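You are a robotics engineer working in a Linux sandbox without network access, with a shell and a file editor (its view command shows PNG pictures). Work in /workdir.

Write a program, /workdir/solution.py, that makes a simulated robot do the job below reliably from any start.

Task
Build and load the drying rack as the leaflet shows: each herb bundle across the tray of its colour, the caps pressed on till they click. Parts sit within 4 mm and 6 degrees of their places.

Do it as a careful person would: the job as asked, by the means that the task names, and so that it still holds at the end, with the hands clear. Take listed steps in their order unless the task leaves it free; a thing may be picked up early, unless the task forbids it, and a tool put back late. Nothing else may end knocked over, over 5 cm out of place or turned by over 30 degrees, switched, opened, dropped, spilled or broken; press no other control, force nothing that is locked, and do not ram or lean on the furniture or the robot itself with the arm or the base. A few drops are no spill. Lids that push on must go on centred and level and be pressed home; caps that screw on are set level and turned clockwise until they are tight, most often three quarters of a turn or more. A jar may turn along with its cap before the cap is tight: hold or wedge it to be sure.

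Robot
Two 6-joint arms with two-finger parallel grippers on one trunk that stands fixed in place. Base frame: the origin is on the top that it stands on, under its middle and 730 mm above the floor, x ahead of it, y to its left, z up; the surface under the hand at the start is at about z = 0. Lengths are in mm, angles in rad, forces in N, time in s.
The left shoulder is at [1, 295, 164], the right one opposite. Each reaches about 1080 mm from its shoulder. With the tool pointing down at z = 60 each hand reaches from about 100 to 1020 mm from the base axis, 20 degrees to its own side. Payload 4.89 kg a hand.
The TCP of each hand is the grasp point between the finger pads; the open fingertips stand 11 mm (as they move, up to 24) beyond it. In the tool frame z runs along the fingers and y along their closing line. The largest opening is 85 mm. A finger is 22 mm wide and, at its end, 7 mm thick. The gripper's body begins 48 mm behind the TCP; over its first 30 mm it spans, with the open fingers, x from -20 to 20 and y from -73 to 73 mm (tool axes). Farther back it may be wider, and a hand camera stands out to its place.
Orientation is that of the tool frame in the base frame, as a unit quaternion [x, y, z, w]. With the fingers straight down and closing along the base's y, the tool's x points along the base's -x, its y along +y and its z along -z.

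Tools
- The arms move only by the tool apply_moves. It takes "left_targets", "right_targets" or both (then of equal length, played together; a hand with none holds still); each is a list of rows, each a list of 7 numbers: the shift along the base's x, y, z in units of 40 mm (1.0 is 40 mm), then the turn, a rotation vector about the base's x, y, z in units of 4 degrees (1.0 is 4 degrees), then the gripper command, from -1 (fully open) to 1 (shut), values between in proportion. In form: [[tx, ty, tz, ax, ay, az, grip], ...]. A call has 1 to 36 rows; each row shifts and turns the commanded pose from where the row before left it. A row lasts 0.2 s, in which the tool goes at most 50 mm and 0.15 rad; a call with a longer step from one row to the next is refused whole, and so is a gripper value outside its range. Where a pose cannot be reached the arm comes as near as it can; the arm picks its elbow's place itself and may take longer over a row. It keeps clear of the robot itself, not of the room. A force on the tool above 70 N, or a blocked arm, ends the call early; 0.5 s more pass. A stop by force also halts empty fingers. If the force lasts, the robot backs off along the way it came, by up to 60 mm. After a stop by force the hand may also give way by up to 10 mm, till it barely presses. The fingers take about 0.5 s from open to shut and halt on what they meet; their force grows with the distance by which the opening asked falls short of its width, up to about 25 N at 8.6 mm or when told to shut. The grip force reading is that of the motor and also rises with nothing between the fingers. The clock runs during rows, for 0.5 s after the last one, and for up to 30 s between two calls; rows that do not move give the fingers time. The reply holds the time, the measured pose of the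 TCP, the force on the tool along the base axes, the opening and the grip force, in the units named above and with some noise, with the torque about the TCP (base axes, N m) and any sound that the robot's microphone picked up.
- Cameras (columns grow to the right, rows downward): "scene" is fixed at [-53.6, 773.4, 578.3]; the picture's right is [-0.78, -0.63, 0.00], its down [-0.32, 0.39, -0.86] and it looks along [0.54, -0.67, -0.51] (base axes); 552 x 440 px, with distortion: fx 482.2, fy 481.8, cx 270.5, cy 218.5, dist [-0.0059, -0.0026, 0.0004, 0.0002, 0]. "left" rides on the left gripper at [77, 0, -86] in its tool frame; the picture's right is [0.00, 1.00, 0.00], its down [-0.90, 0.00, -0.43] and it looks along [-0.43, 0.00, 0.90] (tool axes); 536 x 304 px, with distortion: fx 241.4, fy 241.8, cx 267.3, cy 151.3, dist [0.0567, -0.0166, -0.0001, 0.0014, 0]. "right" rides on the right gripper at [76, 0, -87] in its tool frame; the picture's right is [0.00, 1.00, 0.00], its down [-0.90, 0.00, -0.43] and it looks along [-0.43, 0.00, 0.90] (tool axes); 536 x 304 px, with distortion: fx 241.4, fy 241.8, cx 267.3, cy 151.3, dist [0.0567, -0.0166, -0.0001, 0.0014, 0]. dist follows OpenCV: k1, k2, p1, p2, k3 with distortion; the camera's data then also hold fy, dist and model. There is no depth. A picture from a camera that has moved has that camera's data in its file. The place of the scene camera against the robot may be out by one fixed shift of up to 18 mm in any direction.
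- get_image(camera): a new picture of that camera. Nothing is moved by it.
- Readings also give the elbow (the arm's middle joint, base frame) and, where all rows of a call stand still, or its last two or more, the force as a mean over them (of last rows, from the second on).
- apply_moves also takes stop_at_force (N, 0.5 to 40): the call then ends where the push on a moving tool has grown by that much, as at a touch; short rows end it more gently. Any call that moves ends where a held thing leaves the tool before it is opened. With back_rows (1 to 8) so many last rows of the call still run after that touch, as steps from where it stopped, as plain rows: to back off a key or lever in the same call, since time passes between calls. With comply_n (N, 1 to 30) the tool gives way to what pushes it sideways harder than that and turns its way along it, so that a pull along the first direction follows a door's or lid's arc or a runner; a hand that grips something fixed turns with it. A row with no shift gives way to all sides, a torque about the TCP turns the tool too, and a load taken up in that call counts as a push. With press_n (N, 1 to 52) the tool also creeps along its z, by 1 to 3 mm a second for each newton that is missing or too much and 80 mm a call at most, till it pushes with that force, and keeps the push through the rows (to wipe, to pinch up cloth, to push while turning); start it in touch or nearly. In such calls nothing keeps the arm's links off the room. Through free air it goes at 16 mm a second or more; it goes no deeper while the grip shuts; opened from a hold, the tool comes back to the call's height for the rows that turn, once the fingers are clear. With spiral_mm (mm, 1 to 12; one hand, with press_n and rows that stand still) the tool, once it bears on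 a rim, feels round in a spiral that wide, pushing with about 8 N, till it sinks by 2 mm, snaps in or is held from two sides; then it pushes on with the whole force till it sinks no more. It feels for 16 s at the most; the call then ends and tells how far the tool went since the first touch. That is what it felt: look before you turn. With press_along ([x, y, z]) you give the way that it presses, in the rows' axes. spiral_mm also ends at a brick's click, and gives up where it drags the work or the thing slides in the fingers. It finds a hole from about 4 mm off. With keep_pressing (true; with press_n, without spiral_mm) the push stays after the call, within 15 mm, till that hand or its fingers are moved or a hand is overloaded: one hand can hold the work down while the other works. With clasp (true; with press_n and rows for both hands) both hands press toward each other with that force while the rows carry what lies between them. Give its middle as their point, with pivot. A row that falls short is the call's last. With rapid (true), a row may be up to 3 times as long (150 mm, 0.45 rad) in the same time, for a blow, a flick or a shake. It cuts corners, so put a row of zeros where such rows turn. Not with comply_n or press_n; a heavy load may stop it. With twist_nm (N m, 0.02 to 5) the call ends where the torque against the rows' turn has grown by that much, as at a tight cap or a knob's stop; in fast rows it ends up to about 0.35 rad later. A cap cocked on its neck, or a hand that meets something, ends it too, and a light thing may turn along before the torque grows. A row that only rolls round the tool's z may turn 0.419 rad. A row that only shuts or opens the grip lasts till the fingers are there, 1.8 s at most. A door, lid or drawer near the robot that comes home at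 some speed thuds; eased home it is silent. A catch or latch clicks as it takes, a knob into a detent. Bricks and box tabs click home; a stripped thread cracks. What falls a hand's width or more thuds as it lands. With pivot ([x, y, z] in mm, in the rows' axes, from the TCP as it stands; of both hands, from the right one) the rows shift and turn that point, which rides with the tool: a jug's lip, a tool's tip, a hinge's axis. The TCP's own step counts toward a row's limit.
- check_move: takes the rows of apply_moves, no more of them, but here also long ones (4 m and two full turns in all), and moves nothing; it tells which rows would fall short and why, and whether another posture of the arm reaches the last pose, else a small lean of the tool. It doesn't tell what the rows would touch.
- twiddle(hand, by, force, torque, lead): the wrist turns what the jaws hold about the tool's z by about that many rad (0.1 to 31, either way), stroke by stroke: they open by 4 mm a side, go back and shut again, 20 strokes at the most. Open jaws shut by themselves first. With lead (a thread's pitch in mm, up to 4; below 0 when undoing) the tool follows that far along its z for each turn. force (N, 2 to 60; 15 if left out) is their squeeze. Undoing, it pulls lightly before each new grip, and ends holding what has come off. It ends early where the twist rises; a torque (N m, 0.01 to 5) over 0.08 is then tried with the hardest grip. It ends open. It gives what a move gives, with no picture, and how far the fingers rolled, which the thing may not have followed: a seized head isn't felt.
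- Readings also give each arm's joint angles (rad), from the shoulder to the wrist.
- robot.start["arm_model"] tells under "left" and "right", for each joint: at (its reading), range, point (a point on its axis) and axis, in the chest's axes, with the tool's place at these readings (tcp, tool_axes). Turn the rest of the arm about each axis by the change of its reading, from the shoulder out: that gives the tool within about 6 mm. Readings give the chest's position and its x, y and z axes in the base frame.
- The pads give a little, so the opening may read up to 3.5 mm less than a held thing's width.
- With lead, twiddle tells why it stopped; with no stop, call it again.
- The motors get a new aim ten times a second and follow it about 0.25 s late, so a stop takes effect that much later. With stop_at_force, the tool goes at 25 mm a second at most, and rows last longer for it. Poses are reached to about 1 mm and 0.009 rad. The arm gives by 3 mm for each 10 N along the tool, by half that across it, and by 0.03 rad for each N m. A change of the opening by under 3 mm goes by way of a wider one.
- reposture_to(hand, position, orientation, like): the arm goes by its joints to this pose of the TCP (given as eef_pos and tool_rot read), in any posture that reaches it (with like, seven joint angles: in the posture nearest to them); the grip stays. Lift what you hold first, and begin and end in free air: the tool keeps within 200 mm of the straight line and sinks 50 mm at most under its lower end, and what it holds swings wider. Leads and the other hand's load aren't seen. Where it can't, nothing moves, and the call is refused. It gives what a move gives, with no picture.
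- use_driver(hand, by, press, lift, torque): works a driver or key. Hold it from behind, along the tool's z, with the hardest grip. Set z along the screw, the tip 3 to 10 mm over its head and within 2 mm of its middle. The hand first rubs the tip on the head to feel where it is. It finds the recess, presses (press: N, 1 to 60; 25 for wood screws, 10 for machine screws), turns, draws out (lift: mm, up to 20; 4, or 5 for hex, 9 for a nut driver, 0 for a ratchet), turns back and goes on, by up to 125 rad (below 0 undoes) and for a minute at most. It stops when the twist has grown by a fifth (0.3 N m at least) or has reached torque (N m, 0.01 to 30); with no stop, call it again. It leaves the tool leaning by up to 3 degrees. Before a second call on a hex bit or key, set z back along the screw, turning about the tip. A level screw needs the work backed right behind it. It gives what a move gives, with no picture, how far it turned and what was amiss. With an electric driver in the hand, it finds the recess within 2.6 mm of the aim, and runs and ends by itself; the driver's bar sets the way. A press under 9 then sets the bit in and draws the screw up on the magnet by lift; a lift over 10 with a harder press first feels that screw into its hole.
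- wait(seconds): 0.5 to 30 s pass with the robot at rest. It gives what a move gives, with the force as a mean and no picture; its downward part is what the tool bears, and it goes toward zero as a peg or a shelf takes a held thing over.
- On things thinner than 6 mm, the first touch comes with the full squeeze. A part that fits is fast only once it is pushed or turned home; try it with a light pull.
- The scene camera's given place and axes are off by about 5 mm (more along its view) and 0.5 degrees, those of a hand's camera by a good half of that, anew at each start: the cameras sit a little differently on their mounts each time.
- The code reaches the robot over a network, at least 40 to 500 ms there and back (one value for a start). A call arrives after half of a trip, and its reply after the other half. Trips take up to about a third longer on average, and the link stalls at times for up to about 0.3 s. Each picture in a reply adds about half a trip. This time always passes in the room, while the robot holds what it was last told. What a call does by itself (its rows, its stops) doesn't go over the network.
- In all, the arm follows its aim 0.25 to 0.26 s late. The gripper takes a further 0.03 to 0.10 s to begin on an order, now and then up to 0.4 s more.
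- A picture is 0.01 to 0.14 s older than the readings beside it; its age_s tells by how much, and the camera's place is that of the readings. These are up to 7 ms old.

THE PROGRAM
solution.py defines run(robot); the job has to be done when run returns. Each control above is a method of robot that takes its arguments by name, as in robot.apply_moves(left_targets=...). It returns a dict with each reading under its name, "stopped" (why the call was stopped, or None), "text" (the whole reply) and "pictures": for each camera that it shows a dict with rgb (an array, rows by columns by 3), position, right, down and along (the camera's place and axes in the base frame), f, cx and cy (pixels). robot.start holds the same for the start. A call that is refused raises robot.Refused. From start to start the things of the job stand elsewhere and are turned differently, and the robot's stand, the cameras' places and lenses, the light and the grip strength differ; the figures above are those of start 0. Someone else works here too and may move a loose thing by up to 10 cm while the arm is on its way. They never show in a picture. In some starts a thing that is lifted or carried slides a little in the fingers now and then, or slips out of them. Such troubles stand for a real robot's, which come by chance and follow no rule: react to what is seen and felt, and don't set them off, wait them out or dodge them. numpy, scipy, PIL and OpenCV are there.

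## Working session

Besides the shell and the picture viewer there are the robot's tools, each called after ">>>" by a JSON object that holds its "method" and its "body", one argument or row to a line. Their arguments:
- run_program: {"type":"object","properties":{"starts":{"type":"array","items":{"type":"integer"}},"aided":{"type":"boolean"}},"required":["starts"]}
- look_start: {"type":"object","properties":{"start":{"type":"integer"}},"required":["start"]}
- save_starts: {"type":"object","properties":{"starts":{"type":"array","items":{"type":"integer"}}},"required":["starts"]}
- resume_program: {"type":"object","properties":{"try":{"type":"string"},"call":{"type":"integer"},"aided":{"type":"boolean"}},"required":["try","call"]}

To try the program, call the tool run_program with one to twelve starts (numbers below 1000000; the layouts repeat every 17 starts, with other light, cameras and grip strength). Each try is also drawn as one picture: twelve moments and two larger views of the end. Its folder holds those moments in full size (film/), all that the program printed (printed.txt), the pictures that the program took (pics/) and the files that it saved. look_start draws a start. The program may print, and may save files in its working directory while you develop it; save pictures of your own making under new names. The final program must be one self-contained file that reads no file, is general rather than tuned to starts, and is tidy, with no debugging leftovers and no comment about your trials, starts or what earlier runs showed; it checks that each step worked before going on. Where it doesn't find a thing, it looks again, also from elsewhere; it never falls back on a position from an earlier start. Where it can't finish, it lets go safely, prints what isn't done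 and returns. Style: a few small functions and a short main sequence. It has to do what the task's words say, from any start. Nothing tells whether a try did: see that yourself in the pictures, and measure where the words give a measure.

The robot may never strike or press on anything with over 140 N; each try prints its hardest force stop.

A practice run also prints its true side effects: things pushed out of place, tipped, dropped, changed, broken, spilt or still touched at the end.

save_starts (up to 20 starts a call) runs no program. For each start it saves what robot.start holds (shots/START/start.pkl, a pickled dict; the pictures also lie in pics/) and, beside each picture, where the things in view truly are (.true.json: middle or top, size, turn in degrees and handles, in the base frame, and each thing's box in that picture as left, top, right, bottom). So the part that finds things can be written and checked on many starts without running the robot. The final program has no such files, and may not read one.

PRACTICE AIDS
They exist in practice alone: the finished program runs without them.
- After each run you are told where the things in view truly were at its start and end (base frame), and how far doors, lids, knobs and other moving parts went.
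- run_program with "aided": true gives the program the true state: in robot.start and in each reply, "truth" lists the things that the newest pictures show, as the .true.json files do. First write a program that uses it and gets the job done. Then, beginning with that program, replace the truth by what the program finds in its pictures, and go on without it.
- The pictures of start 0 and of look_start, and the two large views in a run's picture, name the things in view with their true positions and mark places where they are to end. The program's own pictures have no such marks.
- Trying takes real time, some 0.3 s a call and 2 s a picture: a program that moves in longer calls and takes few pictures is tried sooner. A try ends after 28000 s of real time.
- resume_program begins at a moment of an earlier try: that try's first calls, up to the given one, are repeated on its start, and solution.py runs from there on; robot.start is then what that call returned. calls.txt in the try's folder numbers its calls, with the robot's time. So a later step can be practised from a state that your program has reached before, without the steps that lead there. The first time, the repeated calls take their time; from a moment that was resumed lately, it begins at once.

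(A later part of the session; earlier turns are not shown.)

```bash
cd /workdir/dev; cat p8_job.py; cat hook.py hook2.py
```

```text
# ---------------------------------------------------------------- the foot

def tray_way(foot, colour):
    """A carried tray's way onto its ledges; it ends short, where the hand that carries it still clears the rack."""
    return foot @ TRAY_SEATS[colour] @ frame(0, (-100, -14, -14), (10, 10, 0))


def pushing_room(arm, hold, foot, colour, things):
    """The room that an arm has to push a tray home from the end of its way."""
    stops = [*approach(tray_way(foot, colour)[-1] @ hold.pose), foot @ TRAY_SEATS[colour] @ frame(0, 2, 1) @ hold.pose]
    return Space(arm, hold.opening, things).room_along(stops)


def with_frame(scene, foot):
    """What will stand on the table when the trays go in, apart from the loose parts."""
    return ([thing for thing in scene.besides() if not thing.kind.loose or thing.kind is SIGN] + [Thing(FOOT, foot)]
            + [Thing(kind, foot @ seat) for kind in (LADDER, RAIL, CAP) for seat in SEATS[kind]])


def loadable(scene, foot, margin):
    """Whether every tray could be slid into a rack that stands there."""
    things, tray = with_frame(scene, foot), Thing(TRAYS["green"])

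    def carries(arm, hold, way):
        return (Space(arm, hold.opening, things, None, tray, inv(hold.pose)).room(way[0] @ hold.pose) > margin
                and Space(arm, hold.opening, things).room_along(way @ hold.pose) > margin)

    return all(any(carries(arm, hold, tray_way(foot, colour)) for arm in scene.arms for hold in tray.kind.holds)
               and any(pushing_room(arm, hold, foot, colour, things) > margin for arm in scene.arms for hold in PUSHING_HOLDS)
               for colour in HERBS)


def turning_plan(scene):
    """How to drag and turn the foot so that its front is free, and which loose parts lie in the way of that."""
    foot, choices = scene.foot, []
    for x, y, turn in RANDOM.uniform((-130, -130, -190), (70, 130, 190), (1200, 3)):
        way = np.array([foot.pose, *frame(x, y) @ foot.pose @ frame(yaw=np.linspace(0, turn, 13))])
        swept = np.vstack(apply(np.array([*line(*way[:2], 15), *way]), ring(95, 58, [9], 15)))
        in_way = [thing for thing in scene.besides(foot) if thing.distance(swept).min() < 7]
        if all(thing.kind.loose for thing in in_way):
            choices.append((100 * len(in_way) + np.hypot(x, y) + abs(turn) / 4, way, in_way))
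    for _, way, in_way in sorted(choices, key=lambda choice: choice[0]):
        if loadable(scene, way[-1], 8) and (plan := choose(scene, foot, [way], ignored=in_way)):
            return plan, in_way
    raise Failed("there is no room to turn the foot")


def place_foot(scene):
    """The foot stays where it is, unless its front has no room for the trays."""
    foot = scene.foot
    if not loadable(scene, foot.pose, 4):
        plan, in_way = turning_plan(scene)
        for thing in in_way:
            shift(scene, thing, free_spots(scene, thing, thing.middle, [Thing(FOOT, pose) for pose in plan.way]))
        grasp(scene, foot, plan)
        stops, plan.arm.load = [foot.pose, *plan.way[1:]], None
        try:
            plan.arm.move([pose @ plan.hold.pose for a, b in zip(stops, stops[1:]) for pose in line(a, b, 8, 3)])
        finally:
            end = plan.arm.pose @ plan.arm.grasp
            foot.pose = frame(*end[:2, 3], 0, heading(end))
            withdraw(plan.arm)
        if not scene.find(foot, [scene.view(plan.arm, plan.arm.aim)]):
            raise Failed("the foot is not where it should be")
    foot.built = True


def clear_round_rack(scene):
    """Moves parts that the finished rack would put out of reach, as far as the hands get at them now."""
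    foot = scene.foot.pose
    rack = with_frame(scene, foot) + [Thing(TRAYS[colour], foot @ TRAY_SEATS[colour]) for colour in HERBS]
    for thing in scene.on_table():
        if not reachable(scene, thing, rack, True) and reachable(scene, thing, scene.besides(thing), True):
            spots = free_spots(scene, thing, thing.middle, [Thing(FOOT, foot @ frame(y=y)) for y in (-90, 70)])
            shift(scene, thing, (spot for spot in spots if reachable(scene, Thing(thing.kind, spot), rack)))


# ---------------------------------------------------------------- ladders, rails, caps and the sign

def free_seats(scene, kind):
    taken = [thing.pose for thing in scene.built() if thing.kind is kind]
    return [seat for seat in scene.foot.pose @ SEATS[kind] if all(apart(seat, pose)[0] > 10 for pose in taken)]


def lay_flat(scene, rail):
    """A rail that has fallen on its side is leaned over so far that it tips flat when let go."""
    free_up(scene, rail)
    spots = (spot for spot in free_spots(scene, rail, rail.middle) if spot[2, 2] > .99)
    shift(scene, rail, (spot @ lean for spot in spots for lean in (np.eye(4), frame(z=7.7, roll=50))))
    rail.pose = frame(*rail.pose[:2, 3], 0, heading(rail.pose))


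def thread(scene, arm, seat):
    """Feels for the opening under a carried part, round its seat in the foot's frame, and lowers the part into it."""
    part, depth = arm.load, DEPTHS[arm.load.kind]
    for count in range(36):
        if count % 6 == 0:
            bring(arm, scene.foot.pose @ raised(seat, depth + 14))
            picture = scene.picture(arm)
            if not scene.measure_rack([picture]) and arm.pose[2, 2] < -.7:
                raise Failed("the rack is not where it was")
            measure_load(scene, arm, picture)
        radius = .5 * np.sqrt(count)
        goal = (scene.foot.pose @ frame(radius * np.cos(2.4 * count), radius * np.sin(2.4 * count)) @ seat
                @ frame(yaw=radius / 3 * np.sin(1.5 * count)))
        bring(arm, raised(goal, part.pose[2, 3] - seat[2, 3]))
        if not push(arm, raised(goal, -10), 3):
            break
        if part.pose[2, 3] < seat[2, 3] + depth / 2 + 1:
            return
        arm.lift(4)
    part.doubts += 1
    raise Failed(f"the {part.kind.name} does not go in")


def clicked(arm):
    return arm.sounds[-1:] in (["snap"], ["click"])


def press(arm, pose, forces):
    """Presses harder and harder, but not after a click."""
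    for force in forces:
        if not clicked(arm):
            arm.touch(pose, force)


def seen_beside_dowel(scene, cap):
    """Whether pictures from all round fail to show a cap on its dowel; beside it, it stands just as high."""
    evidence = Evidence(scene.look_round(cap.middle, 170, (40, 25, 10)), scene.besides(cap))
    found = evidence.climb(CAP, cap.pose[None], (8, 4, 2, 1))
    return apart(found, cap.pose)[0] > 6 or evidence.score(CAP, found[None])[0] < .2


def press_home(scene, arm, part):
    """Presses on a mounted part with the shut fingertips, which also tells whether it is down on its seat."""
    top = part.pose @ frame(z=TOPS[part.kind] + FINGERTIP, yaw=range(0, 360, 30)) @ DOWN
    arm, tool = max(product([arm, scene.other(arm)], top),
                    key=lambda choice: min(Space(choice[0], 0, scene.besides(part)).room_along(from_above(choice[1])), 5))
    arm.grip(0)
    scene.go(arm, raised(tool, HOVER))
    arm.settle(raised(tool, 25))
    arm.sounds.clear()
    press(arm, raised(tool, -7), (8, 14, 22) if part.kind is CAP else (6, 10))
    excess = arm.pose[2, 3] - tool[2, 3]
    arm.lift(HOVER)
    if not clicked(arm) and (abs(excess) > 3.5 or part.kind is CAP and seen_beside_dowel(scene, part)):
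        part.pose, part.built, part.doubts = raised(part.pose, excess), False, 2
        raise Failed(f"the {part.kind.name} is not on its seat")


def mount(scene, kind):
    """A part goes into or onto the next seat of its kind; a cap is pressed until it clicks."""
    if scene.built() == [scene.foot]:
        place_foot(scene)
    if not (seats := free_seats(scene, kind)):
        return
    part = scene.the(kind)
    if kind is RAIL and not part.upright:
        lay_flat(scene, part)
    plan = plan_for(scene, part, [from_above(seat) for seat in seats[:1 if part.upright else None]])
    arm, seat = plan.arm, inv(scene.foot.pose) @ plan.way[-1]
    carry(scene, part, plan)
    arm.sounds.clear()
    thread(scene, arm, seat)
    press(arm, raised(arm.aim, -12), (6, 10) if kind is CAP else (6,))
    part.built, excess = True, part.pose[2, 3] - seat[2, 3]
    release(arm, scene.foot.pose @ seat)
    if not (clicked(arm) if kind is CAP else abs(excess) < 2):
        press_home(scene, arm, part)


# ---------------------------------------------------------------- bundles and trays

def look_at_rack(scene, arm, height):
    """Measures the rack from its front, and returns the pictures."""
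    for each in arm, scene.other(arm):
        front = apply(scene.foot.pose, [(0, -45, height)])[0]
        pictures = scene.look_at(front, heading(scene.foot.pose) + 90, 230, (50, 35, 20), [each])
        if pictures and scene.measure_rack(pictures):
            return pictures
    raise Failed("the rack is not where it was")


def lay_bundle(scene, tray, bundle):
    """A bundle goes across its tray; the side wall, which it nudges, tells where the middle is."""
    plan = plan_for(scene, bundle, [from_above(tray.pose @ BUNDLE_SEAT)])
    arm, seat = plan.arm, inv(tray.pose) @ plan.way[-1]
    carry(scene, bundle, plan)
    if not scene.find(tray, [scene.picture(arm)]):
        tray.doubts += 1
        raise Failed(f"the {tray.kind.name} is not where it was")
    lower(arm, tray.pose @ seat)
    clear = raised(tray.pose @ seat, max(bundle.pose[2, 3] - seat[2, 3], 0) + 2)
    bring(arm, clear)
    push(arm, clear @ frame(BUNDLE_PLAY + 5), 9)
    clear = clear @ frame((inv(clear) @ bundle.pose)[0, 3] - BUNDLE_PLAY)
    bring(arm, clear)
    push(arm, raised(clear, -2.5), 3)
    tray.pose = frame(*bundle.middle[:2], seat[2, 3], heading(bundle.pose)) @ inv(seat)
    release(arm, tray.pose @ seat)
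    pictures = scene.look_at(bundle.middle, heading(arm.aim) + 180, 220, (0, 15), [arm]) or [scene.view(arm, arm.aim)]
    if not (scene.find(tray, pictures) and scene.find(bundle, pictures)):
        raise Failed(f"the {bundle.kind.name} is not seen in its tray")


def fill_tray(scene, colour):
    """Puts a tray within easy reach if need be and lays its bundle in; returns the plan for carrying the tray."""
    tray, bundle, ways = scene.the(TRAYS[colour]), scene.the(BUNDLES[colour]), [tray_way(scene.foot.pose, colour)]

    def fillable(pose):
        things = [*scene.besides(tray, bundle), Thing(tray.kind, pose)]
        flat = pose[2, 3] < 1 and pose[2, 2] > .9999
        return flat and reachable(scene, Thing(bundle.kind, pose @ BUNDLE_SEAT), things)

    plan_for(scene, tray, ways, fillable)
    for slack in 1.7, 2.2, 3:
        lay_bundle(scene, tray, bundle)
        offset = inv(tray.pose @ BUNDLE_SEAT) @ bundle.pose
        if abs(offset[0, 3]) < 4 and abs(offset[1, 3]) < slack and abs(offset[1, 0]) < .08:
            return plan_for(scene, tray, ways)
    raise Failed(f"the {bundle.kind.name} does not lie true in its tray")


def slide_in(scene, colour, plan):
    """A filled tray goes by its knob onto its ledges."""
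    tray, bundle, arm = scene.the(TRAYS[colour]), scene.the(BUNDLES[colour]), plan.arm
    look_at_rack(scene, arm, TRAY_SEATS[colour][2, 3])
    plan.way = tray_way(scene.foot.pose, colour)
    bundle.lose()
    carry(scene, tray, plan, 14)
    for aside in (0, 1.5, -1.5):
        outside, inside, short = tray_way(scene.foot.pose, colour) @ frame(aside)
        measure_load(scene, arm, scene.picture(arm))
        if apart(arm.grasp, inv(plan.hold.pose))[1] > 10:
            raise Failed(f"the {tray.kind.name} sags in the fingers")
        bring(arm, outside)
        if not push(arm, inside, 2) or apart(tray.pose, inside)[0] < 3:
            push(arm, raised(short, -1), 3)
            bundle.pose = short @ BUNDLE_SEAT
            return release(arm, short)
        bring(arm, outside)
    raise Failed(f"the {tray.kind.name} caught on the rack")


def push_home(scene, tray, bundle, colour):
    """A tray on its ledges is pushed against its stop by a hand that leans away from the rack, and eased back."""
    foot, things = scene.foot.pose, scene.besides(tray, bundle)
    arms, seat = sorted(scene.arms, key=lambda arm: apart(arm.pose, tray.pose)[0]), foot @ TRAY_SEATS[colour]
    arm, hold = max(product(arms, PUSHING_HOLDS), key=lambda choice: min(pushing_room(*choice, foot, colour, things), 8))
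    scene.go(arm, approach(tray.pose @ hold.pose)[0])
    close_on(arm, tray, hold)
    push(arm, seat @ frame(0, 5, 1.5), 5)
    bring(arm, seat @ frame(0, (inv(seat) @ tray.pose)[1, 3] - 3.3))
    bundle.pose = seat @ BUNDLE_SEAT
    release(arm, seat)
    return look_at_rack(scene, arm, seat[2, 3])


def load_tray(scene, colour):
    tray, bundle = scene.the(TRAYS[colour]), scene.the(BUNDLES[colour])
    if tray in scene.on_table():
        slide_in(scene, colour, fill_tray(scene, colour))
    for slack in 1.6, 2.2, 4:
        pictures = push_home(scene, tray, bundle, colour)
        tray.pose = seat = scene.foot.pose @ TRAY_SEATS[colour]
        fit(tray, pictures, scene.besides(tray, bundle), (2, 2, 0, 1, 0, 0))
        if apart(tray.pose, seat)[0] < slack:
            tray.pose, tray.built, bundle.pose, bundle.built = seat, True, seat @ BUNDLE_SEAT, True
            return
    raise Failed(f"the {tray.kind.name} is not home")


# ---------------------------------------------------------------- the job

def persist(scene, step, *arguments):
    """Does a step; after trouble the hands are freed, the table is surveyed and other holds are preferred."""
    for attempt in range(8):
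        try:
            if attempt and scene.foot.pose is not None:
                free_hands(scene)
                scene.survey_again()
            return step(scene, *arguments)
        except (Failed, scene.robot.Refused) as trouble:
            if attempt == 7:
                raise Failed(trouble) from trouble
            print(f"Trying again: {trouble}")
            for hold in filter(None, (arm.hold for arm in scene.arms)):
                hold.cost += 5


def build(scene):
    persist(scene, Scene.survey)
    persist(scene, place_foot)
    for kind in LADDER, RAIL, CAP:
        persist(scene, clear_round_rack)
        for _ in SEATS[kind]:
            persist(scene, mount, kind)
    for colour in HERBS:
        persist(scene, load_tray, colour)
    persist(scene, mount, SIGN)


def run(robot):
    scene = Scene(robot)
    try:
        build(scene)
        print("The rack is built and loaded.")
    except Failed as trouble:
        missing = [thing.kind.name for thing in scene.things if thing.kind.loose and not thing.built]
        print(f"Not finished, because {trouble}. Not in place: {', '.join(missing)}.")
    with suppress(Failed, robot.Refused):
        free_hands(scene)
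        for arm in scene.arms:
            scene.park(arm)

# ======== development hook
import pickle, time, traceback
np.set_printoptions(precision=1, suppress=True, linewidth=200)
LOG = open('log.txt', 'w')
STATE = {'truth': None, 'calls': 0, 'n': 0, 'clock': 0}
def log(*a):
    print(f"[{STATE['calls']} {STATE['clock']:.0f}s]", *a, file=LOG, flush=True)
def vals(pose):
    return np.r_[pose[:3, 3], Rotation.from_matrix(pose[:3, :3]).as_euler('ZYX', degrees=True)].round(1)
class Spy:
    def __init__(s, robot): s.robot, s.start, s.Refused = robot, robot.start, robot.Refused
    def __getattr__(s, name):
        def call(**kw):
            r = getattr(s.robot, name)(**kw); STATE['calls'] += 1; STATE['clock'] = r.get('clock', STATE['clock'])
            if r.get('truth'): STATE['truth'] = r['truth']
            STATE['reply'] = r
            extra = [l for l in r['text'].split('\n') if not l.startswith(('left_', 'right_', 'clock', 'chest', 'left joints', 'right joints', 'head pan'))]
            if name == 'apply_moves' and (extra or r['stopped']): (lambda t: t and log('   reply:', t[:300]))(' | '.join(l for l in extra if 'by as much as was asked' not in l and 'so far' not in l))
            if name == 'check_move' and 'fall short' in r['text']: log('   check:', r['text'][:130])
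            return r
        return call
def truth_of(thing):
    names = {'foot': 'rack foot', 'cap': 'dowel cap', 'sign': 'drying sign'}
    n = names.get(thing.kind.name, thing.kind.name.replace(' tray', ' drying tray'))
    mid = apply(thing.pose, [thing.kind.extent.mean(1) * (1, 'tray' not in n, 1)])[0]
    c = [u for u in STATE['truth'] or [] if u['name'] == n]
    if not c: return ''
    u = min(c, key=lambda u: norm(mid - u['centre']))
    per = 360 if 'tray' in n else 180
    return f"err {mid - u['centre']} yaw {(heading(thing.pose) - u['yaw'] + per / 2) % per - per / 2:.1f} tilt {np.degrees(np.arccos(min(thing.pose[2, 2], 1))):.0f}/{u['tilt']}"
def overlay(p, things, f=2, others=()):
    im = cv2.resize(p.rgb[..., ::-1], None, fx=f, fy=f, interpolation=cv2.INTER_CUBIC); S = Solids([*things, *others])
    for t in things:
        if t.kind is CORNER: continue
        m, s = edge_points(t, p, S)
        for a, b in zip(p.project(apply(t.pose, m - s * .2)), p.project(apply(t.pose, m + s * .2))):
            if abs(a).max() < 1000 and abs(b).max() < 1000:
                cv2.line(im, tuple((((a + .5) * f - .5) * 16).astype(int)), tuple((((b + .5) * f - .5) * 16).astype(int)), (255, 255, 0), 1, cv2.LINE_AA, 4)
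    return im
def dump(name, scene, p, things=None):
    STATE['n'] += 1; name = f"d{STATE['n']:03d}_{name}"
    cv2.imwrite(name + '.jpg', overlay(p, things or scene.besides(), others=scene.besides()), [1, 88])
    pickle.dump(dict(rgb=p.rgb, given=p.given, focus=p.focus, centre=p.centre, dist=p.dist, robot=p.robot > 0, tool=p.tool, mount=p.arm.mount, side=p.arm.side,
        things=[(t.kind.name, t.pose, t.built) for t in scene.things], truth=STATE['truth']), open(name + '.pkl', 'wb'))
    return name
def save_state(scene, name):
    import base64, zlib
    d = dict(things=[(t.kind.name, t.pose, t.built, t.last_seen, t.doubts) for t in scene.things], mounts=[a.mount for a in scene.arms], openings=[a.opening for a in scene.arms], aims=[a.aim for a in scene.arms],
             loads=[(scene.things.index(a.load), a.grasp) if a.load else None for a in scene.arms], calls=STATE['calls'])
    open(f"state_{name}.txt", 'w').write(repr(base64.b64encode(zlib.compress(pickle.dumps(d)))))
    log('STATE', name)
def load_state(scene, text):
    import base64, zlib
    d = pickle.loads(zlib.decompress(base64.b64decode(text)))
    kinds = {k.name: k for k in [CAMERA_POLE, CORNER, LEAFLET, FOOT, RAIL, HOLDER, CAP, LADDER, SIGN, *TRAYS.values(), *BUNDLES.values()]}
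    scene.things = [Thing(kinds[n], *r) for n, *r in d['things']]
    scene.corner, scene.leaflet = scene.things[1:3]; scene.foot = next(t for t in scene.things if t.kind is FOOT)
    for a, m, o, aim, l in zip(scene.arms, d['mounts'], d['openings'], d['aims'], d['loads']):
        a.mount, a.opening, a.aim = m, o, aim
        if l: a.load, a.grasp = scene.things[l[0]], l[1]
    STATE['calls'] = d['calls']
SC = {}
def wrap(owner, name, after=None, before=None):
    get = (lambda: globals()[name]) if owner is None else (lambda: getattr(owner, name))
    inner = get()
    def outer(*a, **k):
        pre = before(*a, **k) if before else None
        r = inner(*a, **k)
        if after:
            try: after(r, pre, *a, **k)
            except Exception: log('HOOKERR', traceback.format_exc()[-300:])
        return r
    if owner is None: globals()[name] = outer
    else: setattr(owner, name, outer)
def _find(r, pre, scene, thing, pictures):
    sc = ''
    if thing.pose is not None and len(thing.kind.marks): sc = np.round(Evidence(pictures, scene.besides(thing)).score(thing.kind, thing.pose[None]), 2).ravel().tolist()
    if len(pictures) == 1 or pre is None or not r:
        log('  find', thing.kind.name, len(pictures), 'OK' if r else 'NO', sc, round(STATE.get('agree', 0), 2), '' if thing.pose is None else f'{vals(thing.pose)[:4]} {truth_of(thing)}', dump('find', scene, pictures[0]) if len(pictures) == 1 else '')
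wrap(Scene, 'find', _find, lambda scene, thing, pictures: thing.pose)
wrap(None, 'fit', lambda r, *a, **k: STATE.update(agree=r))
wrap(Scene, 'measure_rack', lambda r, pre, scene, p, *g: log('  rack', round(STATE['agree'], 2), vals(inv(pre) @ scene.foot.pose)[[0, 1, 3]], truth_of(scene.foot), '' if p[0].arm.load else dump('rack', scene, p[0])), lambda scene, p, *g: scene.foot.pose)
wrap(None, 'measure_load', lambda r, pre, scene, arm, p: log('  load', round(STATE['agree'], 2), vals(inv(pre) @ arm.load.pose), truth_of(arm.load), 'w', arm.width, dump('load', scene, p)), lambda scene, arm, p: arm.load.pose)
wrap(None, 'close_on', lambda r, pre, arm, t, hold: log('  grasp', t.kind.name, arm.side, vals(hold.pose), 'w', arm.width))
def _fallen(r, pre, scene, t):
    log('  FALLEN', t.kind.name, r, '' if t.pose is None else f"{vals(t.pose)} {truth_of(t)} agree {STATE['agree']:.2f}", [(u['name'], u['centre'], u['tilt']) for u in STATE['truth'] or [] if u['tilt'] > 4 and 'leaflet' not in u['name']])
    for p in STATE.pop('round', []): dump('fallen', scene, p)
wrap(Scene, 'find_fallen', _fallen)
wrap(Scene, 'look_round', lambda r, *a: STATE.update(round=r))
wrap(None, 'press_home', lambda r, pre, scene, arm, part: log('  pressed', part.kind.name, arm.sounds))
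def _touch(r, pre, arm, pose, force):
    if arm.load: log('  touch', force, r, vals(inv(SC['s'].foot.pose) @ arm.load.pose) if SC['s'].foot.pose is not None else '', arm.force, arm.width)
    elif r: log('  touch0', force, r, (arm.pose - pose)[:3, 3], arm.force, arm.width)
wrap(Arm, 'touch', _touch)
wrap(Scene, '__init__', lambda r, pre, scene, robot: SC.update(s=scene))
def _survey(r, pre, scene):
    log('survey', [vals(a.mount) for a in scene.arms], vals(scene.foot.pose), truth_of(scene.foot))
wrap(Scene, 'survey', _survey)
def _step(scene, step, *a):
    name = '_'.join([step.__name__] + [x if isinstance(x, str) else x.name.replace(' ', '') for x in a if not isinstance(x, np.ndarray)])
    save_state(scene, f"{STATE['calls']}_{name}")
wrap(None, 'persist', None, _step)
_print = print
def print(*a, **k):
    if 'file' not in k: log('PRINT', *a)
    _print(*a, **k)
_run = run
def run(robot):
    t0 = time.time()
    try: _run(Spy(robot))
    except Exception: log(traceback.format_exc()); _print('CRASH')
    log('real time', time.time() - t0)
```

```bash
cd /workdir/dev; cat p7_hand.py; cat p6_scene.py; ls ../runs | tail -8; ls ../runs/030_start143
```

```text
# ---------------------------------------------------------------- planning

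@dataclass
class Plan:
    """Which arm takes a part by which hold, from where, and the part's last poses on the way to its place."""
    arm: Arm
    hold: Hold
    start: np.ndarray
    way: np.ndarray


def from_above(pose):
    return np.array([raised(pose, HOVER), pose])


def options(arms, kind, holds, starts, ways, things):
    """Plans for bringing a part from one of some starts along one of some ways, the most comfortable first."""
    space = cache(lambda arm, opening: Space(arm, opening, things))
    starts, ways = np.reshape(starts, (-1, 4, 4)), [way @ frame(yaw=turn) for way in ways for turn in kind.turns]
    ends = np.array([way[-1] for way in ways])

    def tightness(arm, hold, way):
        stops = [*way @ hold.pose, *approach(way[-1] @ hold.pose)[1::-1]]
        if space(arm, hold.opening).room(stops[-3]) < 1 or space(arm, 85).room(stops[-1]) < 1:
            return np.inf
        room = space(arm, hold.opening).room_along(stops)
        return 100 / (2 + min(room, 15)) - 100 / 17 if room >= 1 else np.inf

    def stretch(poses):
        return np.array([abs(norm(poses[:, :2, 3] - SHOULDER[:2] * (1, arm.sign), axis=1) - 400) / 40 for arm in arms])

    costs = (np.array([hold.cost for hold in holds])[:, None, None] - starts[:, :3, 0] @ ends[:, :3, 0].T
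             + stretch(starts)[:, None, :, None] + stretch(ends)[:, None, None])
    taken, placed = set(), set()
    while costs.min(initial=np.inf) < np.inf:
        arm, hold, start, way = np.unravel_index(costs.argmin(), costs.shape)
        if (arm, hold, start) not in taken and (len(starts) == 1 or (arm, hold, way) in placed):
            taken.add((arm, hold, start))
            costs[arm, hold, start] += tightness(arms[arm], holds[hold], from_above(starts[start]))
        elif (arm, hold, way) not in placed:
            placed.add((arm, hold, way))
            costs[arm, hold, :, way] += tightness(arms[arm], holds[hold], ways[way])
        else:
            costs[(arm, hold, start, way) if len(starts) == 1 else np.s_[:, :, start]] = np.inf
            yield Plan(arms[arm], holds[hold], starts[start], ways[way])


def passable(plan, kind, things):
    """Whether the arm has a way to a plan's start, across with the part, and back."""
    arm, tool = plan.arm, plan.hold.pose
    empty, loaded = Space(arm, 85, things), Space(arm, plan.hold.width, things, None, Thing(kind), inv(tool))
    legs = ((loaded, raised(plan.start, HOVER) @ tool, plan.way[0] @ tool),
            (empty, home(arm.sign), approach(plan.start @ tool)[0]), (empty, approach(plan.way[-1] @ tool)[0], home(arm.sign)))
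    return all(next(space.routes(a, b, 120), None) for space, a, b in legs)


def choose(scene, thing, ways, rough=False, ignored=()):
    """The best plan for a part as it lies, or None."""
    things = scene.besides(thing, *ignored)
    plans = islice(options(scene.arms, thing.kind, thing.holds(rough), [thing.pose], ways, things), 8)
    return next((plan for plan in plans if passable(plan, thing.kind, things)), None)


def reachable(scene, thing, things, rough=False):
    return any(options(scene.arms, thing.kind, thing.holds(rough), [thing.pose], [from_above(thing.pose)], things))


def off_base(kind, pose):
    """The shift that takes a part out from under the rim of the nearer arm's base."""
    ways = apply(pose, kind.hull)[:, :2] - SHOULDER[:2] * (1, np.sign(pose[1, 3]))
    return unit(ways.mean(0)) * max(110 - norm(ways, axis=1).min(), 0)


def free_spots(scene, thing, near, avoid=()):
    """Places on the table with room for a thing, the nearest to a point first; a fallen thing may stay lying."""
    (_, far), (right, left) = scene.table()
    x, y, yaw = RANDOM.uniform((150, right + 100, -180), (far - 100, left - 100, 180), (4000, 3)).T
    rests = RANDOM.choice(thing.kind.rests[:1 if thing.upright else None], 4000)
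    solids = Solids([*scene.besides(thing), *avoid])
    for pose in (frame(x, y, 0, yaw) @ rests)[np.argsort(np.hypot(x - near[0], y - near[1]))]:
        if solids.distance(apply(pose, thing.kind.hull)).min() > 20 and not off_base(thing.kind, pose).any():
            yield pose


# ---------------------------------------------------------------- handling

def withdraw(arm):
    """Opens the fingers just enough and takes them away from a part."""
    arm.load = None
    arm.grip(arm.hold.opening)
    above, back, _ = approach(arm.aim)
    arm.move(line(arm.aim, back, 20) + line(back, above, 20))


def close_on(arm, thing, hold):
    _, back, take = approach(thing.pose @ hold.pose)
    arm.hold = hold
    arm.grip(hold.opening)
    arm.settle(back)
    if not arm.touch(take, 5) or apart(arm.pose, take)[0] < 3:
        arm.settle(take)
        arm.grip(0)
        if abs(arm.width - hold.width) < 4:
            arm.load, arm.grasp, arm.origin = thing, inv(hold.pose), thing.pose
            return
    withdraw(arm)
    thing.doubts += 1
    raise Failed(f"the fingers did not get the {thing.kind.name}")


def grasp(scene, thing, plan):
    """Looks at a part from close by, closes the fingers on it, and looks whether they have it at the right spot.

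    A poor look does not count against a part that was missed before, only to be found again in the same place.
    """
    arm, sure = plan.arm, thing.last_seen is not None and norm(thing.middle - thing.last_seen) < 5
    arm.hold = plan.hold
    if scene.find(thing, [scene.view(arm, approach(thing.pose @ plan.hold.pose)[0])]) or sure:
        close_on(arm, thing, plan.hold)
        if sure or thing.kind in TRAYS.values() or not Evidence([scene.picture(arm)], scene.besides(thing)).shows_table(thing):
            return
        withdraw(arm)
    if thing is not scene.foot:
        scene.forget(thing)
    raise Failed(f"the {thing.kind.name} is not where it was")


def carry(scene, thing, plan, pace=45):
    """Picks a part up and takes it to the start of its way."""
    grasp(scene, thing, plan)
    arm, aside = plan.arm, frame(*off_base(thing.kind, thing.pose))
    arm.origin, low = aside @ thing.pose, raised(arm.aim, 8)
    arm.move([low, *line(low, aside @ low, 8), *line(aside @ low, raised(aside @ arm.aim, HOVER), min(pace, 20))])
    scene.go(arm, plan.way[0] @ plan.hold.pose, pace)


def release(arm, pose):
    """Lets go of a part that has come to rest at a pose."""
    arm.load.pose = pose
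    withdraw(arm)


def measure_load(scene, arm, picture):
    """Finds how a part lies in the fingers, which let it slide between them only."""
    fit(arm.load, [picture], scene.besides(arm.load), (2.5, .3, 2.5, .2, 3, .2), arm.pose)
    arm.grasp = inv(arm.pose) @ arm.load.pose


def bring(arm, pose):
    arm.settle(pose @ inv(arm.grasp))


def push(arm, pose, force):
    """Takes a carried part gently towards a pose; tells whether it met something."""
    return arm.touch(pose @ inv(arm.grasp), force)


def lower(arm, goal):
    """Lowers a carried part until it rests; a firmer push levels one that hangs askew."""
    bring(arm, raised(goal, 30))
    for force in 3, 6, 10:
        push(arm, raised(goal, -2), force)
        if arm.load.pose[2, 3] < goal[2, 3] + 10:
            return
    raise Failed(f"something is under the {arm.load.kind.name}")


def shift(scene, thing, spots):
    """Moves a thing to an easy one among the first of some spots."""
    spots = islice(spots, 300)
    while ways := [from_above(spot) for spot in islice(spots, 6)]:
        if plan := choose(scene, thing, ways, rough=True):
            carry(scene, thing, plan)
            lower(plan.arm, plan.way[-1])
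            return release(plan.arm, plan.way[-1])
    raise Failed(f"the {thing.kind.name} cannot be moved aside")


def tip_back(scene, tray, bundle):
    """Raises a tray's front, so that a bundle that lies against the high wall there slides away from it."""
    def way(spot):
        return np.array([raised(spot, HOVER), *spot @ frame(0, 58, 12, roll=(0, -58, 0)) @ frame(y=-58), spot])

    bundle.lose(doubts=2)
    spots = islice(free_spots(scene, tray, tray.middle), 300)
    while ways := [way(spot) for spot in islice(spots, 6)]:
        if plan := choose(scene, tray, ways, rough=True):
            carry(scene, tray, plan)
            for stop in plan.way[1:-1] @ plan.hold.pose:
                plan.arm.move(line(plan.arm.aim, stop, 10, 3))
            lower(plan.arm, plan.way[-1])
            release(plan.arm, plan.way[-1])
            bundle.last_seen = tray.middle
            break
    raise Failed(f"the {bundle.kind.name} was wedged in a tray")


def free_up(scene, thing):
    """Moves a loose neighbour away if that keeps the fingers from a part."""
    neighbours = sorted(scene.on_table(), key=lambda other: norm(other.middle - thing.middle))[:4]
    for other in neighbours:
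        if choose(scene, thing, [from_above(thing.pose)], rough=True, ignored=[other]):
            if other.kind in TRAYS.values() and thing.kind in BUNDLES.values() and other.carries(thing):
                tip_back(scene, other, thing)
            elif other is not thing:
                shift(scene, other, free_spots(scene, other, other.middle, [Thing(HOLDER, frame(*thing.middle[:2]))]))
            return
    scene.forget(thing)
    raise Failed(f"the {thing.kind.name} is out of reach")


def plan_for(scene, thing, ways, suits=lambda spot: True):
    """A plan for a part. If there is none as it lies, the part is first put on a suitable spot."""
    for _ in range(3):
        if suits(thing.pose) and (plan := choose(scene, thing, ways)):
            return plan
        if thing in scene.on_table():
            free_up(scene, thing)
            things, spots = scene.besides(thing), free_spots(scene, thing, (thing.middle + ways[0][0, :3, 3]) / 2)
            plans = options(scene.arms, thing.kind, thing.holds(), list(islice(spots, 500 // len(ways))), ways, things)
            shift(scene, thing, (plan.start for plan in plans if suits(plan.start) and passable(plan, thing.kind, things)))
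    thing.doubts += 1
    raise Failed(f"there is no way for the {thing.kind.name}")


def put_back(scene, arm):
    """Returns a part to where it was taken from, or else lowers it where it is."""
    thing = arm.load
    thing.doubts += 1
    try:
        for _ in range(2):
            scene.ease_up(arm)
        scene.go(arm, raised(arm.origin, HOVER) @ inv(arm.grasp), 14)
        lower(arm, arm.origin)
        release(arm, arm.origin)
    except Failed:
        if arm.load:
            arm.touch(raised(arm.aim, -apply(thing.pose, thing.kind.hull)[:, 2].min()), 3)
            thing.doubts += 1
            withdraw(arm)


def free_hands(scene):
    for arm in scene.arms:
        if arm.load:
            put_back(scene, arm)
        if arm.pose[2, 3] < 300:
            scene.ease_up(arm)


# ---------------------------------------------------------------- the scene

class Scene:
    """The arms, and what is known of the things on the table."""

    def __init__(self, robot):
        self.robot, self.arms, self.mirages = robot, [Arm(robot, "right"), Arm(robot, "left")], []
        self.corner, self.leaflet, self.foot = Thing(CORNER), Thing(LEAFLET), Thing(FOOT)
        self.things = [Thing(CAMERA_POLE, np.eye(4)), self.corner, self.leaflet,
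                       *map(Thing, [*TRAYS.values(), *BUNDLES.values()]), self.foot,
                       *map(Thing, [RAIL, RAIL, HOLDER, CAP, CAP, CAP, CAP])]

    def the(self, kind):
        """A part of this kind that is still to be built in."""
        for thing in self.besides():
            if thing.kind is kind and not thing.built:
                return thing
        raise Failed(f"the {kind.name} was not found")

    def besides(self, *things):
        return [thing for thing in self.things if thing.pose is not None and thing not in things]

    def built(self):
        return [thing for thing in self.things if thing.built]

    def lost(self):
        return [thing for thing in self.things if thing.pose is None]

    def on_table(self):
        """The loose parts that lie about, and do not stand in the holder or sit in the rack."""
        return [thing for thing in self.besides(self.foot, *self.built(), *(arm.load for arm in self.arms))
                if thing.kind.loose and (thing.pose[2, 3] < 40 and len(thing.kind.marks) or not thing.upright)]

    def other(self, arm):
        return self.arms[self.arms.index(arm) - 1]

    def forget(self, thing):
        """Gives up a part's place; a dark spot that passed for a cap is left out of the next searches."""
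        self.mirages += [copy(thing)] * (thing.kind is CAP)
        thing.lose(doubts=1)

    def table(self):
        x, y = self.corner.pose[:2, 3]
        return (40, x - 8), (y + 8, y + 1192)

    # Getting about and taking pictures

    def travel(self, arm, goal, pace=45):
        space = Space(arm, arm.opening, self.besides(arm.load), self.other(arm), arm.load, arm.grasp)
        for route in islice(space.routes(arm.aim, goal, 2000), 25):
            outline = route[::-(len(route) // 36 + 1)][::-1]
            if "fall short" not in self.robot.check_move(**arm.rows(outline))["text"]:
                return arm.move([pose for a, b in zip([arm.aim, *route], route) for pose in line(a, b, pace, pace / 4)])
        raise Failed(f"the {arm.side} arm has no free way")

    def park(self, arm):
        if apart(arm.pose, home(arm.sign))[0] > 15:
            self.travel(arm, home(arm.sign))

    def go(self, arm, goal, pace=45):
        self.park(self.other(arm))
        self.travel(arm, goal, pace)

    def ease_up(self, arm):
        """Raises a hand a little if there is room, and no further than to a touch."""
        space, above = Space(arm, arm.opening, self.besides(arm.load), None, arm.load, arm.grasp), raised(arm.aim, 30)
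        if space.room(above) > min(space.room(arm.aim) - 3, 0):
            arm.touch(above, 8)

    def picture(self, arm):
        data = self.robot.get_image(camera=arm.side)["pictures"][arm.side]
        return Picture(data, arm, np.vstack([each.balls() for each in self.arms]))

    def view(self, arm, pose):
        arm.grip(85)
        self.go(arm, pose)
        return self.picture(arm)

    def overview(self, arms, swing=0):
        """Pictures from above of each arm's half of the table."""
        stations = ((500, 400, 0), (380, 430, -80), (420, 200, -80), (280, 120, -150))
        return [picture for arm in arms for x, y, yaw in stations
                for picture in self.look_at((x, y * arm.sign, 0), (yaw + swing) * arm.sign, 450, (0,), [arm])]

    def look_at(self, point, yaw, distance, slants, arms=None, steps=((0, 0),)):
        """Pictures of a point from about that direction, by the first arm that has room; none if there is no room."""
        for arm in arms or self.arms[::-1 if point[1] > 0 else 1]:
            space = Space(arm, 85, self.besides())
            for slant, more, swing in product(slants, (0, 70), (0, -30, 30)):
                poses = [viewpoint(point, distance + more, yaw + swing, slant, step) for step in steps]
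                if all(space.room(pose) > 20 for pose in poses):
                    return [self.view(arm, pose) for pose in poses]
        return []

    def look_round(self, point, distance, slants):
        return [picture for yaw in (0, 90, 180, 270) for picture in self.look_at(point, yaw, distance, slants)]

    # Finding things

    def confirm(self, thing, pictures, expected):
        """Refines a thing's pose, and tells whether its edges and colours show it there."""
        kind, others, edges = thing.kind, self.besides(thing), .3
        if kind in BUNDLES.values():
            trays = [other for other in others if other.kind in TRAYS.values()]
            others = [other for other in others if other not in trays]
            balance(thing, Evidence(pictures, others))
            if thing.pose[2, 3] < 8:
                in_tray = any(tray.carries(thing) for tray in trays)
                thing.pose = frame(*thing.middle[:2], BUNDLE_SEAT[2, 3] * in_tray, heading(thing.pose))
        else:
            edges = fit(thing, pictures, others, reach=12 if expected else 5)
        if not len(kind.marks):
            return edges > .35
        evidence = Evidence(pictures, others)
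        (colours,), (seen,) = evidence.score(kind, thing.pose[None])
        if expected:
            return colours + edges > .55 and not evidence.shows_shift(thing)
        return min(colours, seen - .1) > (1.2 - edges if kind is CAP else .4)

    def find(self, thing, pictures):
        """Checks a thing's place, or searches the table for it if that is unknown; tells whether it was found."""
        known, rejected = thing.pose, []
        if known is not None and self.confirm(thing, pictures, True):
            return True
        while known is None and len(rejected) < 4 and len(thing.kind.marks) and pictures:
            evidence = Evidence(pictures, self.besides(thing) + self.mirages + rejected)
            thing.pose = evidence.search(thing.kind, *self.table())
            if self.confirm(thing, pictures, False):
                return True
            rejected.append(copy(thing))
        thing.pose = known
        return False

    def strange_points(self, centre, size):
        """Points round a place that stand above the table and belong to no known thing, and the pictures of them."""
        steps = ((0, 0), (50, 0), (0, 60), (-50, 0), (0, -60))
        target = np.minimum(centre, (np.inf, np.inf, max(size / 3, centre[2] - 150)))
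        groups = [self.look_at(target, yaw, 300 + size / 2, (25, 10), steps=steps) for yaw in (0, 120, 240)]
        points = np.vstack([np.empty((0, 3))] + [surface_points(pictures) for pictures in groups if pictures])
        points = np.unique((points[norm((points - centre)[:, :2], axis=1) < 170 + size / 2] / 3).round() * 3, axis=0)
        return RANDOM.permutation(points[Solids(self.besides()).distance(points) > 7])[:300], sum(groups, [])

    def find_fallen(self, thing):
        """Finds a part however it lies near where it was last seen: roughly by its bulk, then by its edges."""
        kind, others = thing.kind, self.besides(thing)
        points, pictures = self.strange_points(thing.last_seen, kind.size)
        if len(points) < 15:
            return False
        turn = 450 / kind.size
        lean = 0 if kind is CAP or kind in BUNDLES.values() else turn
        freedoms = np.array([(3, 3, 0, turn, 0, 0), (3, 3, 3, turn, lean, lean)])
        poses, shares, freedoms = map(np.array, zip(*((pose, share, freedom) for rest in kind.rests for freedom in freedoms
                                                      for pose, share in lay_into(kind, points, rest, freedom))))
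        colours = np.minimum(Evidence(pictures, others).score(kind, poses)[0], .2 if kind is CAP else 1)
        merits = shares / shares.max() + colours + .1 * (freedoms[:, 2] == 0)
        thing.pose = poses[merits.argmax()]
        pictures = self.look_round(thing.middle, 150 + kind.size / 2, (40, 25, 10)) or pictures
        if kind not in BUNDLES.values():
            trials = [(Thing(kind, pose), merit, freedom) for pose, merit, freedom in zip(poses, merits, freedoms)
                      if merit > merits.max() - .35]
            ratings = [fit(trial, pictures, others, freedom) + .5 * merit for trial, merit, freedom in trials]
            thing.pose = trials[np.argmax(ratings)][0].pose
        if kind is CAP:
            thing.pose = max(thing.pose, thing.pose @ frame(z=18, pitch=180), key=lambda pose: hollowness(pose, pictures))
        if self.confirm(thing, pictures, True):
            thing.doubts = 0
        else:
            thing.pose = None
        return thing.pose is not None

    def find_again(self, thing, pictures):
        """Searches for a part that was seen before, in some pictures and from all sides of its last place."""
        if (thing.doubts > 1 or not len(thing.kind.marks)) and self.find_fallen(thing):
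            return
        if not (self.find(thing, pictures) or self.find(thing, self.look_round(thing.last_seen, 330, (25, 10)))):
            thing.doubts += 1
        elif thing.doubts < 2:
            thing.doubts = 0
        else:
            upright = thing.pose
            thing.lose()
            if not self.find_fallen(thing):
                thing.pose = upright

    def find_stored(self, holder, pictures):
        """Adds the parts that stand in the holder; the sign's outline tells best which way round that is."""
        def stored(pose):
            return [Thing(kind, pose @ place) for kind, place in STORED]

        def agreement(pose):
            *ladders, sign = stored(pose)
            return fit(sign, pictures, [Thing(HOLDER, pose), *ladders, *self.besides(holder)], (1, 1, 0, 1, 0, 0), reach=5)

        holder.pose = max(holder.pose @ frame(yaw=(0, 180)), key=agreement)
        self.things += stored(holder.pose)

    def find_lost(self, pictures):
        """Searches for all things whose place is unknown, with more pictures from elsewhere if need be."""
        for swing in (0, 40, -20, 80):
            if swing and self.lost():
                pictures = self.overview(self.arms, swing)
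                self.mirages = self.mirages[:0 if swing == 80 else None]
            for thing in self.lost():
                if thing.last_seen is not None:
                    self.find_again(thing, pictures)
                elif self.find(thing, pictures) and thing.kind is HOLDER:
                    self.find_stored(thing, pictures)

    def find_furniture(self, pictures):
        x, y, _ = lattice((650, 850), (-850, -450), 0, 6).T
        self.corner.pose = Evidence(pictures, self.besides()).climb(CORNER, frame(x, y), (4, 2, 1), turn=.1)
        x, y, _ = apply(self.corner.pose, lattice((-330, -150), (250, 950), 0, 8)).T
        guesses, evidence = frame(x, y, 0, RANDOM.uniform(-10, 10, len(x))), Evidence(pictures, self.besides(self.leaflet))
        self.leaflet.pose = evidence.climb(LEAFLET, guesses, (12, 7, 4, 2, 1), turn=.3)

    def find_front(self, pictures):
        """Turns the foot's pose so that the face with the label is its front."""
        def brownness(pose):
            def faces(picture):
                _, y, z = apply(inv(pose), [picture.pose[:3, 3]])[0]
                return -58 - y > .3 * z

            label = apply(pose, lattice((-28, 28), -58, (14, 18), 4))
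            votes, seen = Evidence(pictures, self.besides(self.foot)).at(label, COLOURS.index("brown"), faces)
            return np.where(seen, votes, .6).mean()

        self.foot.pose = min((self.foot.pose @ frame(yaw=yaw) for yaw in (0, 180)), key=brownness)

    def survey(self):
        """Finds everything from above, then looks closely all round the foot, which also tunes the cameras."""
        for arm in self.arms:
            arm.lift(380 - arm.pose[2, 3])
        taken = {arm: self.overview([arm]) for arm in self.arms}
        for arm in self.arms:
            arm.mount = calibrate(taken[arm])
        self.find_furniture(sum(taken.values(), []))
        self.find_lost(sum(taken.values(), []))
        for kind in FOOT, HOLDER:
            self.the(kind)
        for arm in self.arms[::-1]:
            for face in self.foot.pose @ frame(0, 0, 16, (0, 90, 180, 270)) @ frame(-50):
                taken[arm] += self.look_at(face[:3, 3], heading(face), 230, (35, 20, 5), [arm])
            arm.mount = calibrate(taken[arm])
        fit(self.foot, sum(taken.values(), []), self.besides(self.foot))
        self.find_front(sum(taken.values(), []))

    def survey_again(self):
        """Checks where the rack and the loose parts are, and finds those that are elsewhere now."""
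        for thing in self.besides(self.foot, *self.built()):
            if thing.doubts > 1:
                thing.lose()
        pictures = self.overview(self.arms)
        for thing in self.lost():
            if thing.doubts > 1:
                self.find_fallen(thing)
        self.find_rack(pictures)
        for thing in self.on_table():
            _, (seen,) = Evidence(pictures, self.besides(thing)).score(thing.kind, thing.pose[None])
            if thing.upright and seen > .6 and not self.find(thing, pictures):
                thing.lose()
        self.find_lost(pictures)

    def move_rack(self, pose):
        shift = pose @ inv(self.foot.pose)
        for thing in {self.foot, *self.built()}:
            thing.pose = shift @ thing.pose

    def measure_rack(self, pictures, *guesses):
        """Moves all that is built to where pictures show it, near its place or a guess; tells whether they do."""
        parts = [(inv(self.foot.pose) @ thing.pose, thing.kind) for thing in dict.fromkeys([self.foot, *self.built()])
                 if thing.kind not in BUNDLES.values()]
        shape = Kind("rack", [block.moved(place) for place, kind in parts for block in kind.blocks],
                     lines=[moved_edges(edges, place) for place, kind in parts for edges in kind.lines])
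        racks = [Thing(shape, pose) for pose in (self.foot.pose, *guesses)]
        shares = [fit(rack, pictures, self.besides(self.foot, *self.built()), (2, 2, 0, 2, 0, 0)) for rack in racks]
        if max(shares) > .33:
            self.move_rack(racks[np.argmax(shares)].pose)
        return max(shares) > .33

    def find_rack(self, pictures):
        """Follows the rack if it has been shifted as a whole."""
        found = Evidence(pictures, self.besides(self.foot, *self.built())).search(FOOT, *self.table())
        self.measure_rack(pictures, min(found, found @ frame(yaw=180), key=lambda pose: apart(pose, self.foot.pose)[1]))


033_start205
033_start206
033_start207
033_start208
033_start209
033_start210
033_start211
033_start212
calls.txt
d001_find.jpg
d001_find.pkl
d002_load.jpg
d002_load.pkl
d003_find.jpg
d003_find.pkl
d004_load.jpg
d004_load.pkl
d005_find.jpg
d005_find.pkl
d006_load.jpg
d006_load.pkl
d007_find.jpg
d007_find.pkl
d008_load.jpg
d008_load.pkl
d009_find.jpg
d009_find.pkl
d010_load.jpg
d010_load.pkl
d011_find.jpg
d011_find.pkl
d012_load.jpg
d012_load.pkl
d013_find.jpg
d013_find.pkl
d014_load.jpg
d014_load.pkl
d015_find.jpg
d015_find.pkl
d016_load.jpg
d016_load.pkl
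d017_find.jpg
d017_find.pkl
d018_find.jpg
d018_find.pkl
d019_find.jpg
d019_find.pkl
d020_find.jpg
d020_find.pkl
d021_rack.jpg
d021_rack.pkl
d022_find.jpg
d022_find.pkl
d023_load.jpg
d023_load.pkl
d024_rack.jpg
d024_rack.pkl
d025_find.jpg
d025_find.pkl
d026_find.jpg
d026_find.pkl
d027_find.jpg
d027_find.pkl
d028_find.jpg
d028_find.pkl
d029_find.jpg
d029_find.pkl
d030_rack.jpg
d030_rack.pkl
d031_find.jpg
d031_find.pkl
d032_load.jpg
d032_load.pkl
d033_rack.jpg
d033_rack.pkl
d034_find.jpg
d034_find.pkl
d035_find.jpg
d035_find.pkl
d036_find.jpg
d036_find.pkl
d037_find.jpg
d037_find.pkl
d038_find.jpg
d038_find.pkl
d039_rack.jpg
d039_rack.pkl
d040_find.jpg
d040_find.pkl
d041_load.jpg
d041_load.pkl
d042_rack.jpg
d042_rack.pkl
d043_find.jpg
d043_find.pkl
d044_find.jpg
d044_find.pkl
d045_find.jpg
d045_find.pkl
d046_find.jpg
d046_find.pkl
d047_find.jpg
d047_find.pkl
d048_rack.jpg
d048_rack.pkl
d049_find.jpg
d049_find.pkl
d050_load.jpg
d050_load.pkl
d051_rack.jpg
d051_rack.pkl
d052_find.jpg
d052_find.pkl
d053_load.jpg
d053_load.pkl
film
film.png
log.txt
pics
printed.txt
solution.py
state_0_outer.txt
state_103_clear_round_rack.txt
state_103_mount_toprail.txt
state_124_mount_toprail.txt
state_148_clear_round_rack.txt
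state_148_mount_cap.txt
state_172_mount_cap.txt
state_199_mount_cap.txt
state_224_mount_cap.txt
state_244_load_tray_green.txt
state_310_load_tray_yellow.txt
state_400_load_tray_red.txt
state_500_load_tray_purple.txt
state_593_mount_sign.txt
state_59_clear_round_rack.txt
state_59_mount_ladderside.txt
state_59_place_foot.txt
state_83_mount_ladderside.txt
```

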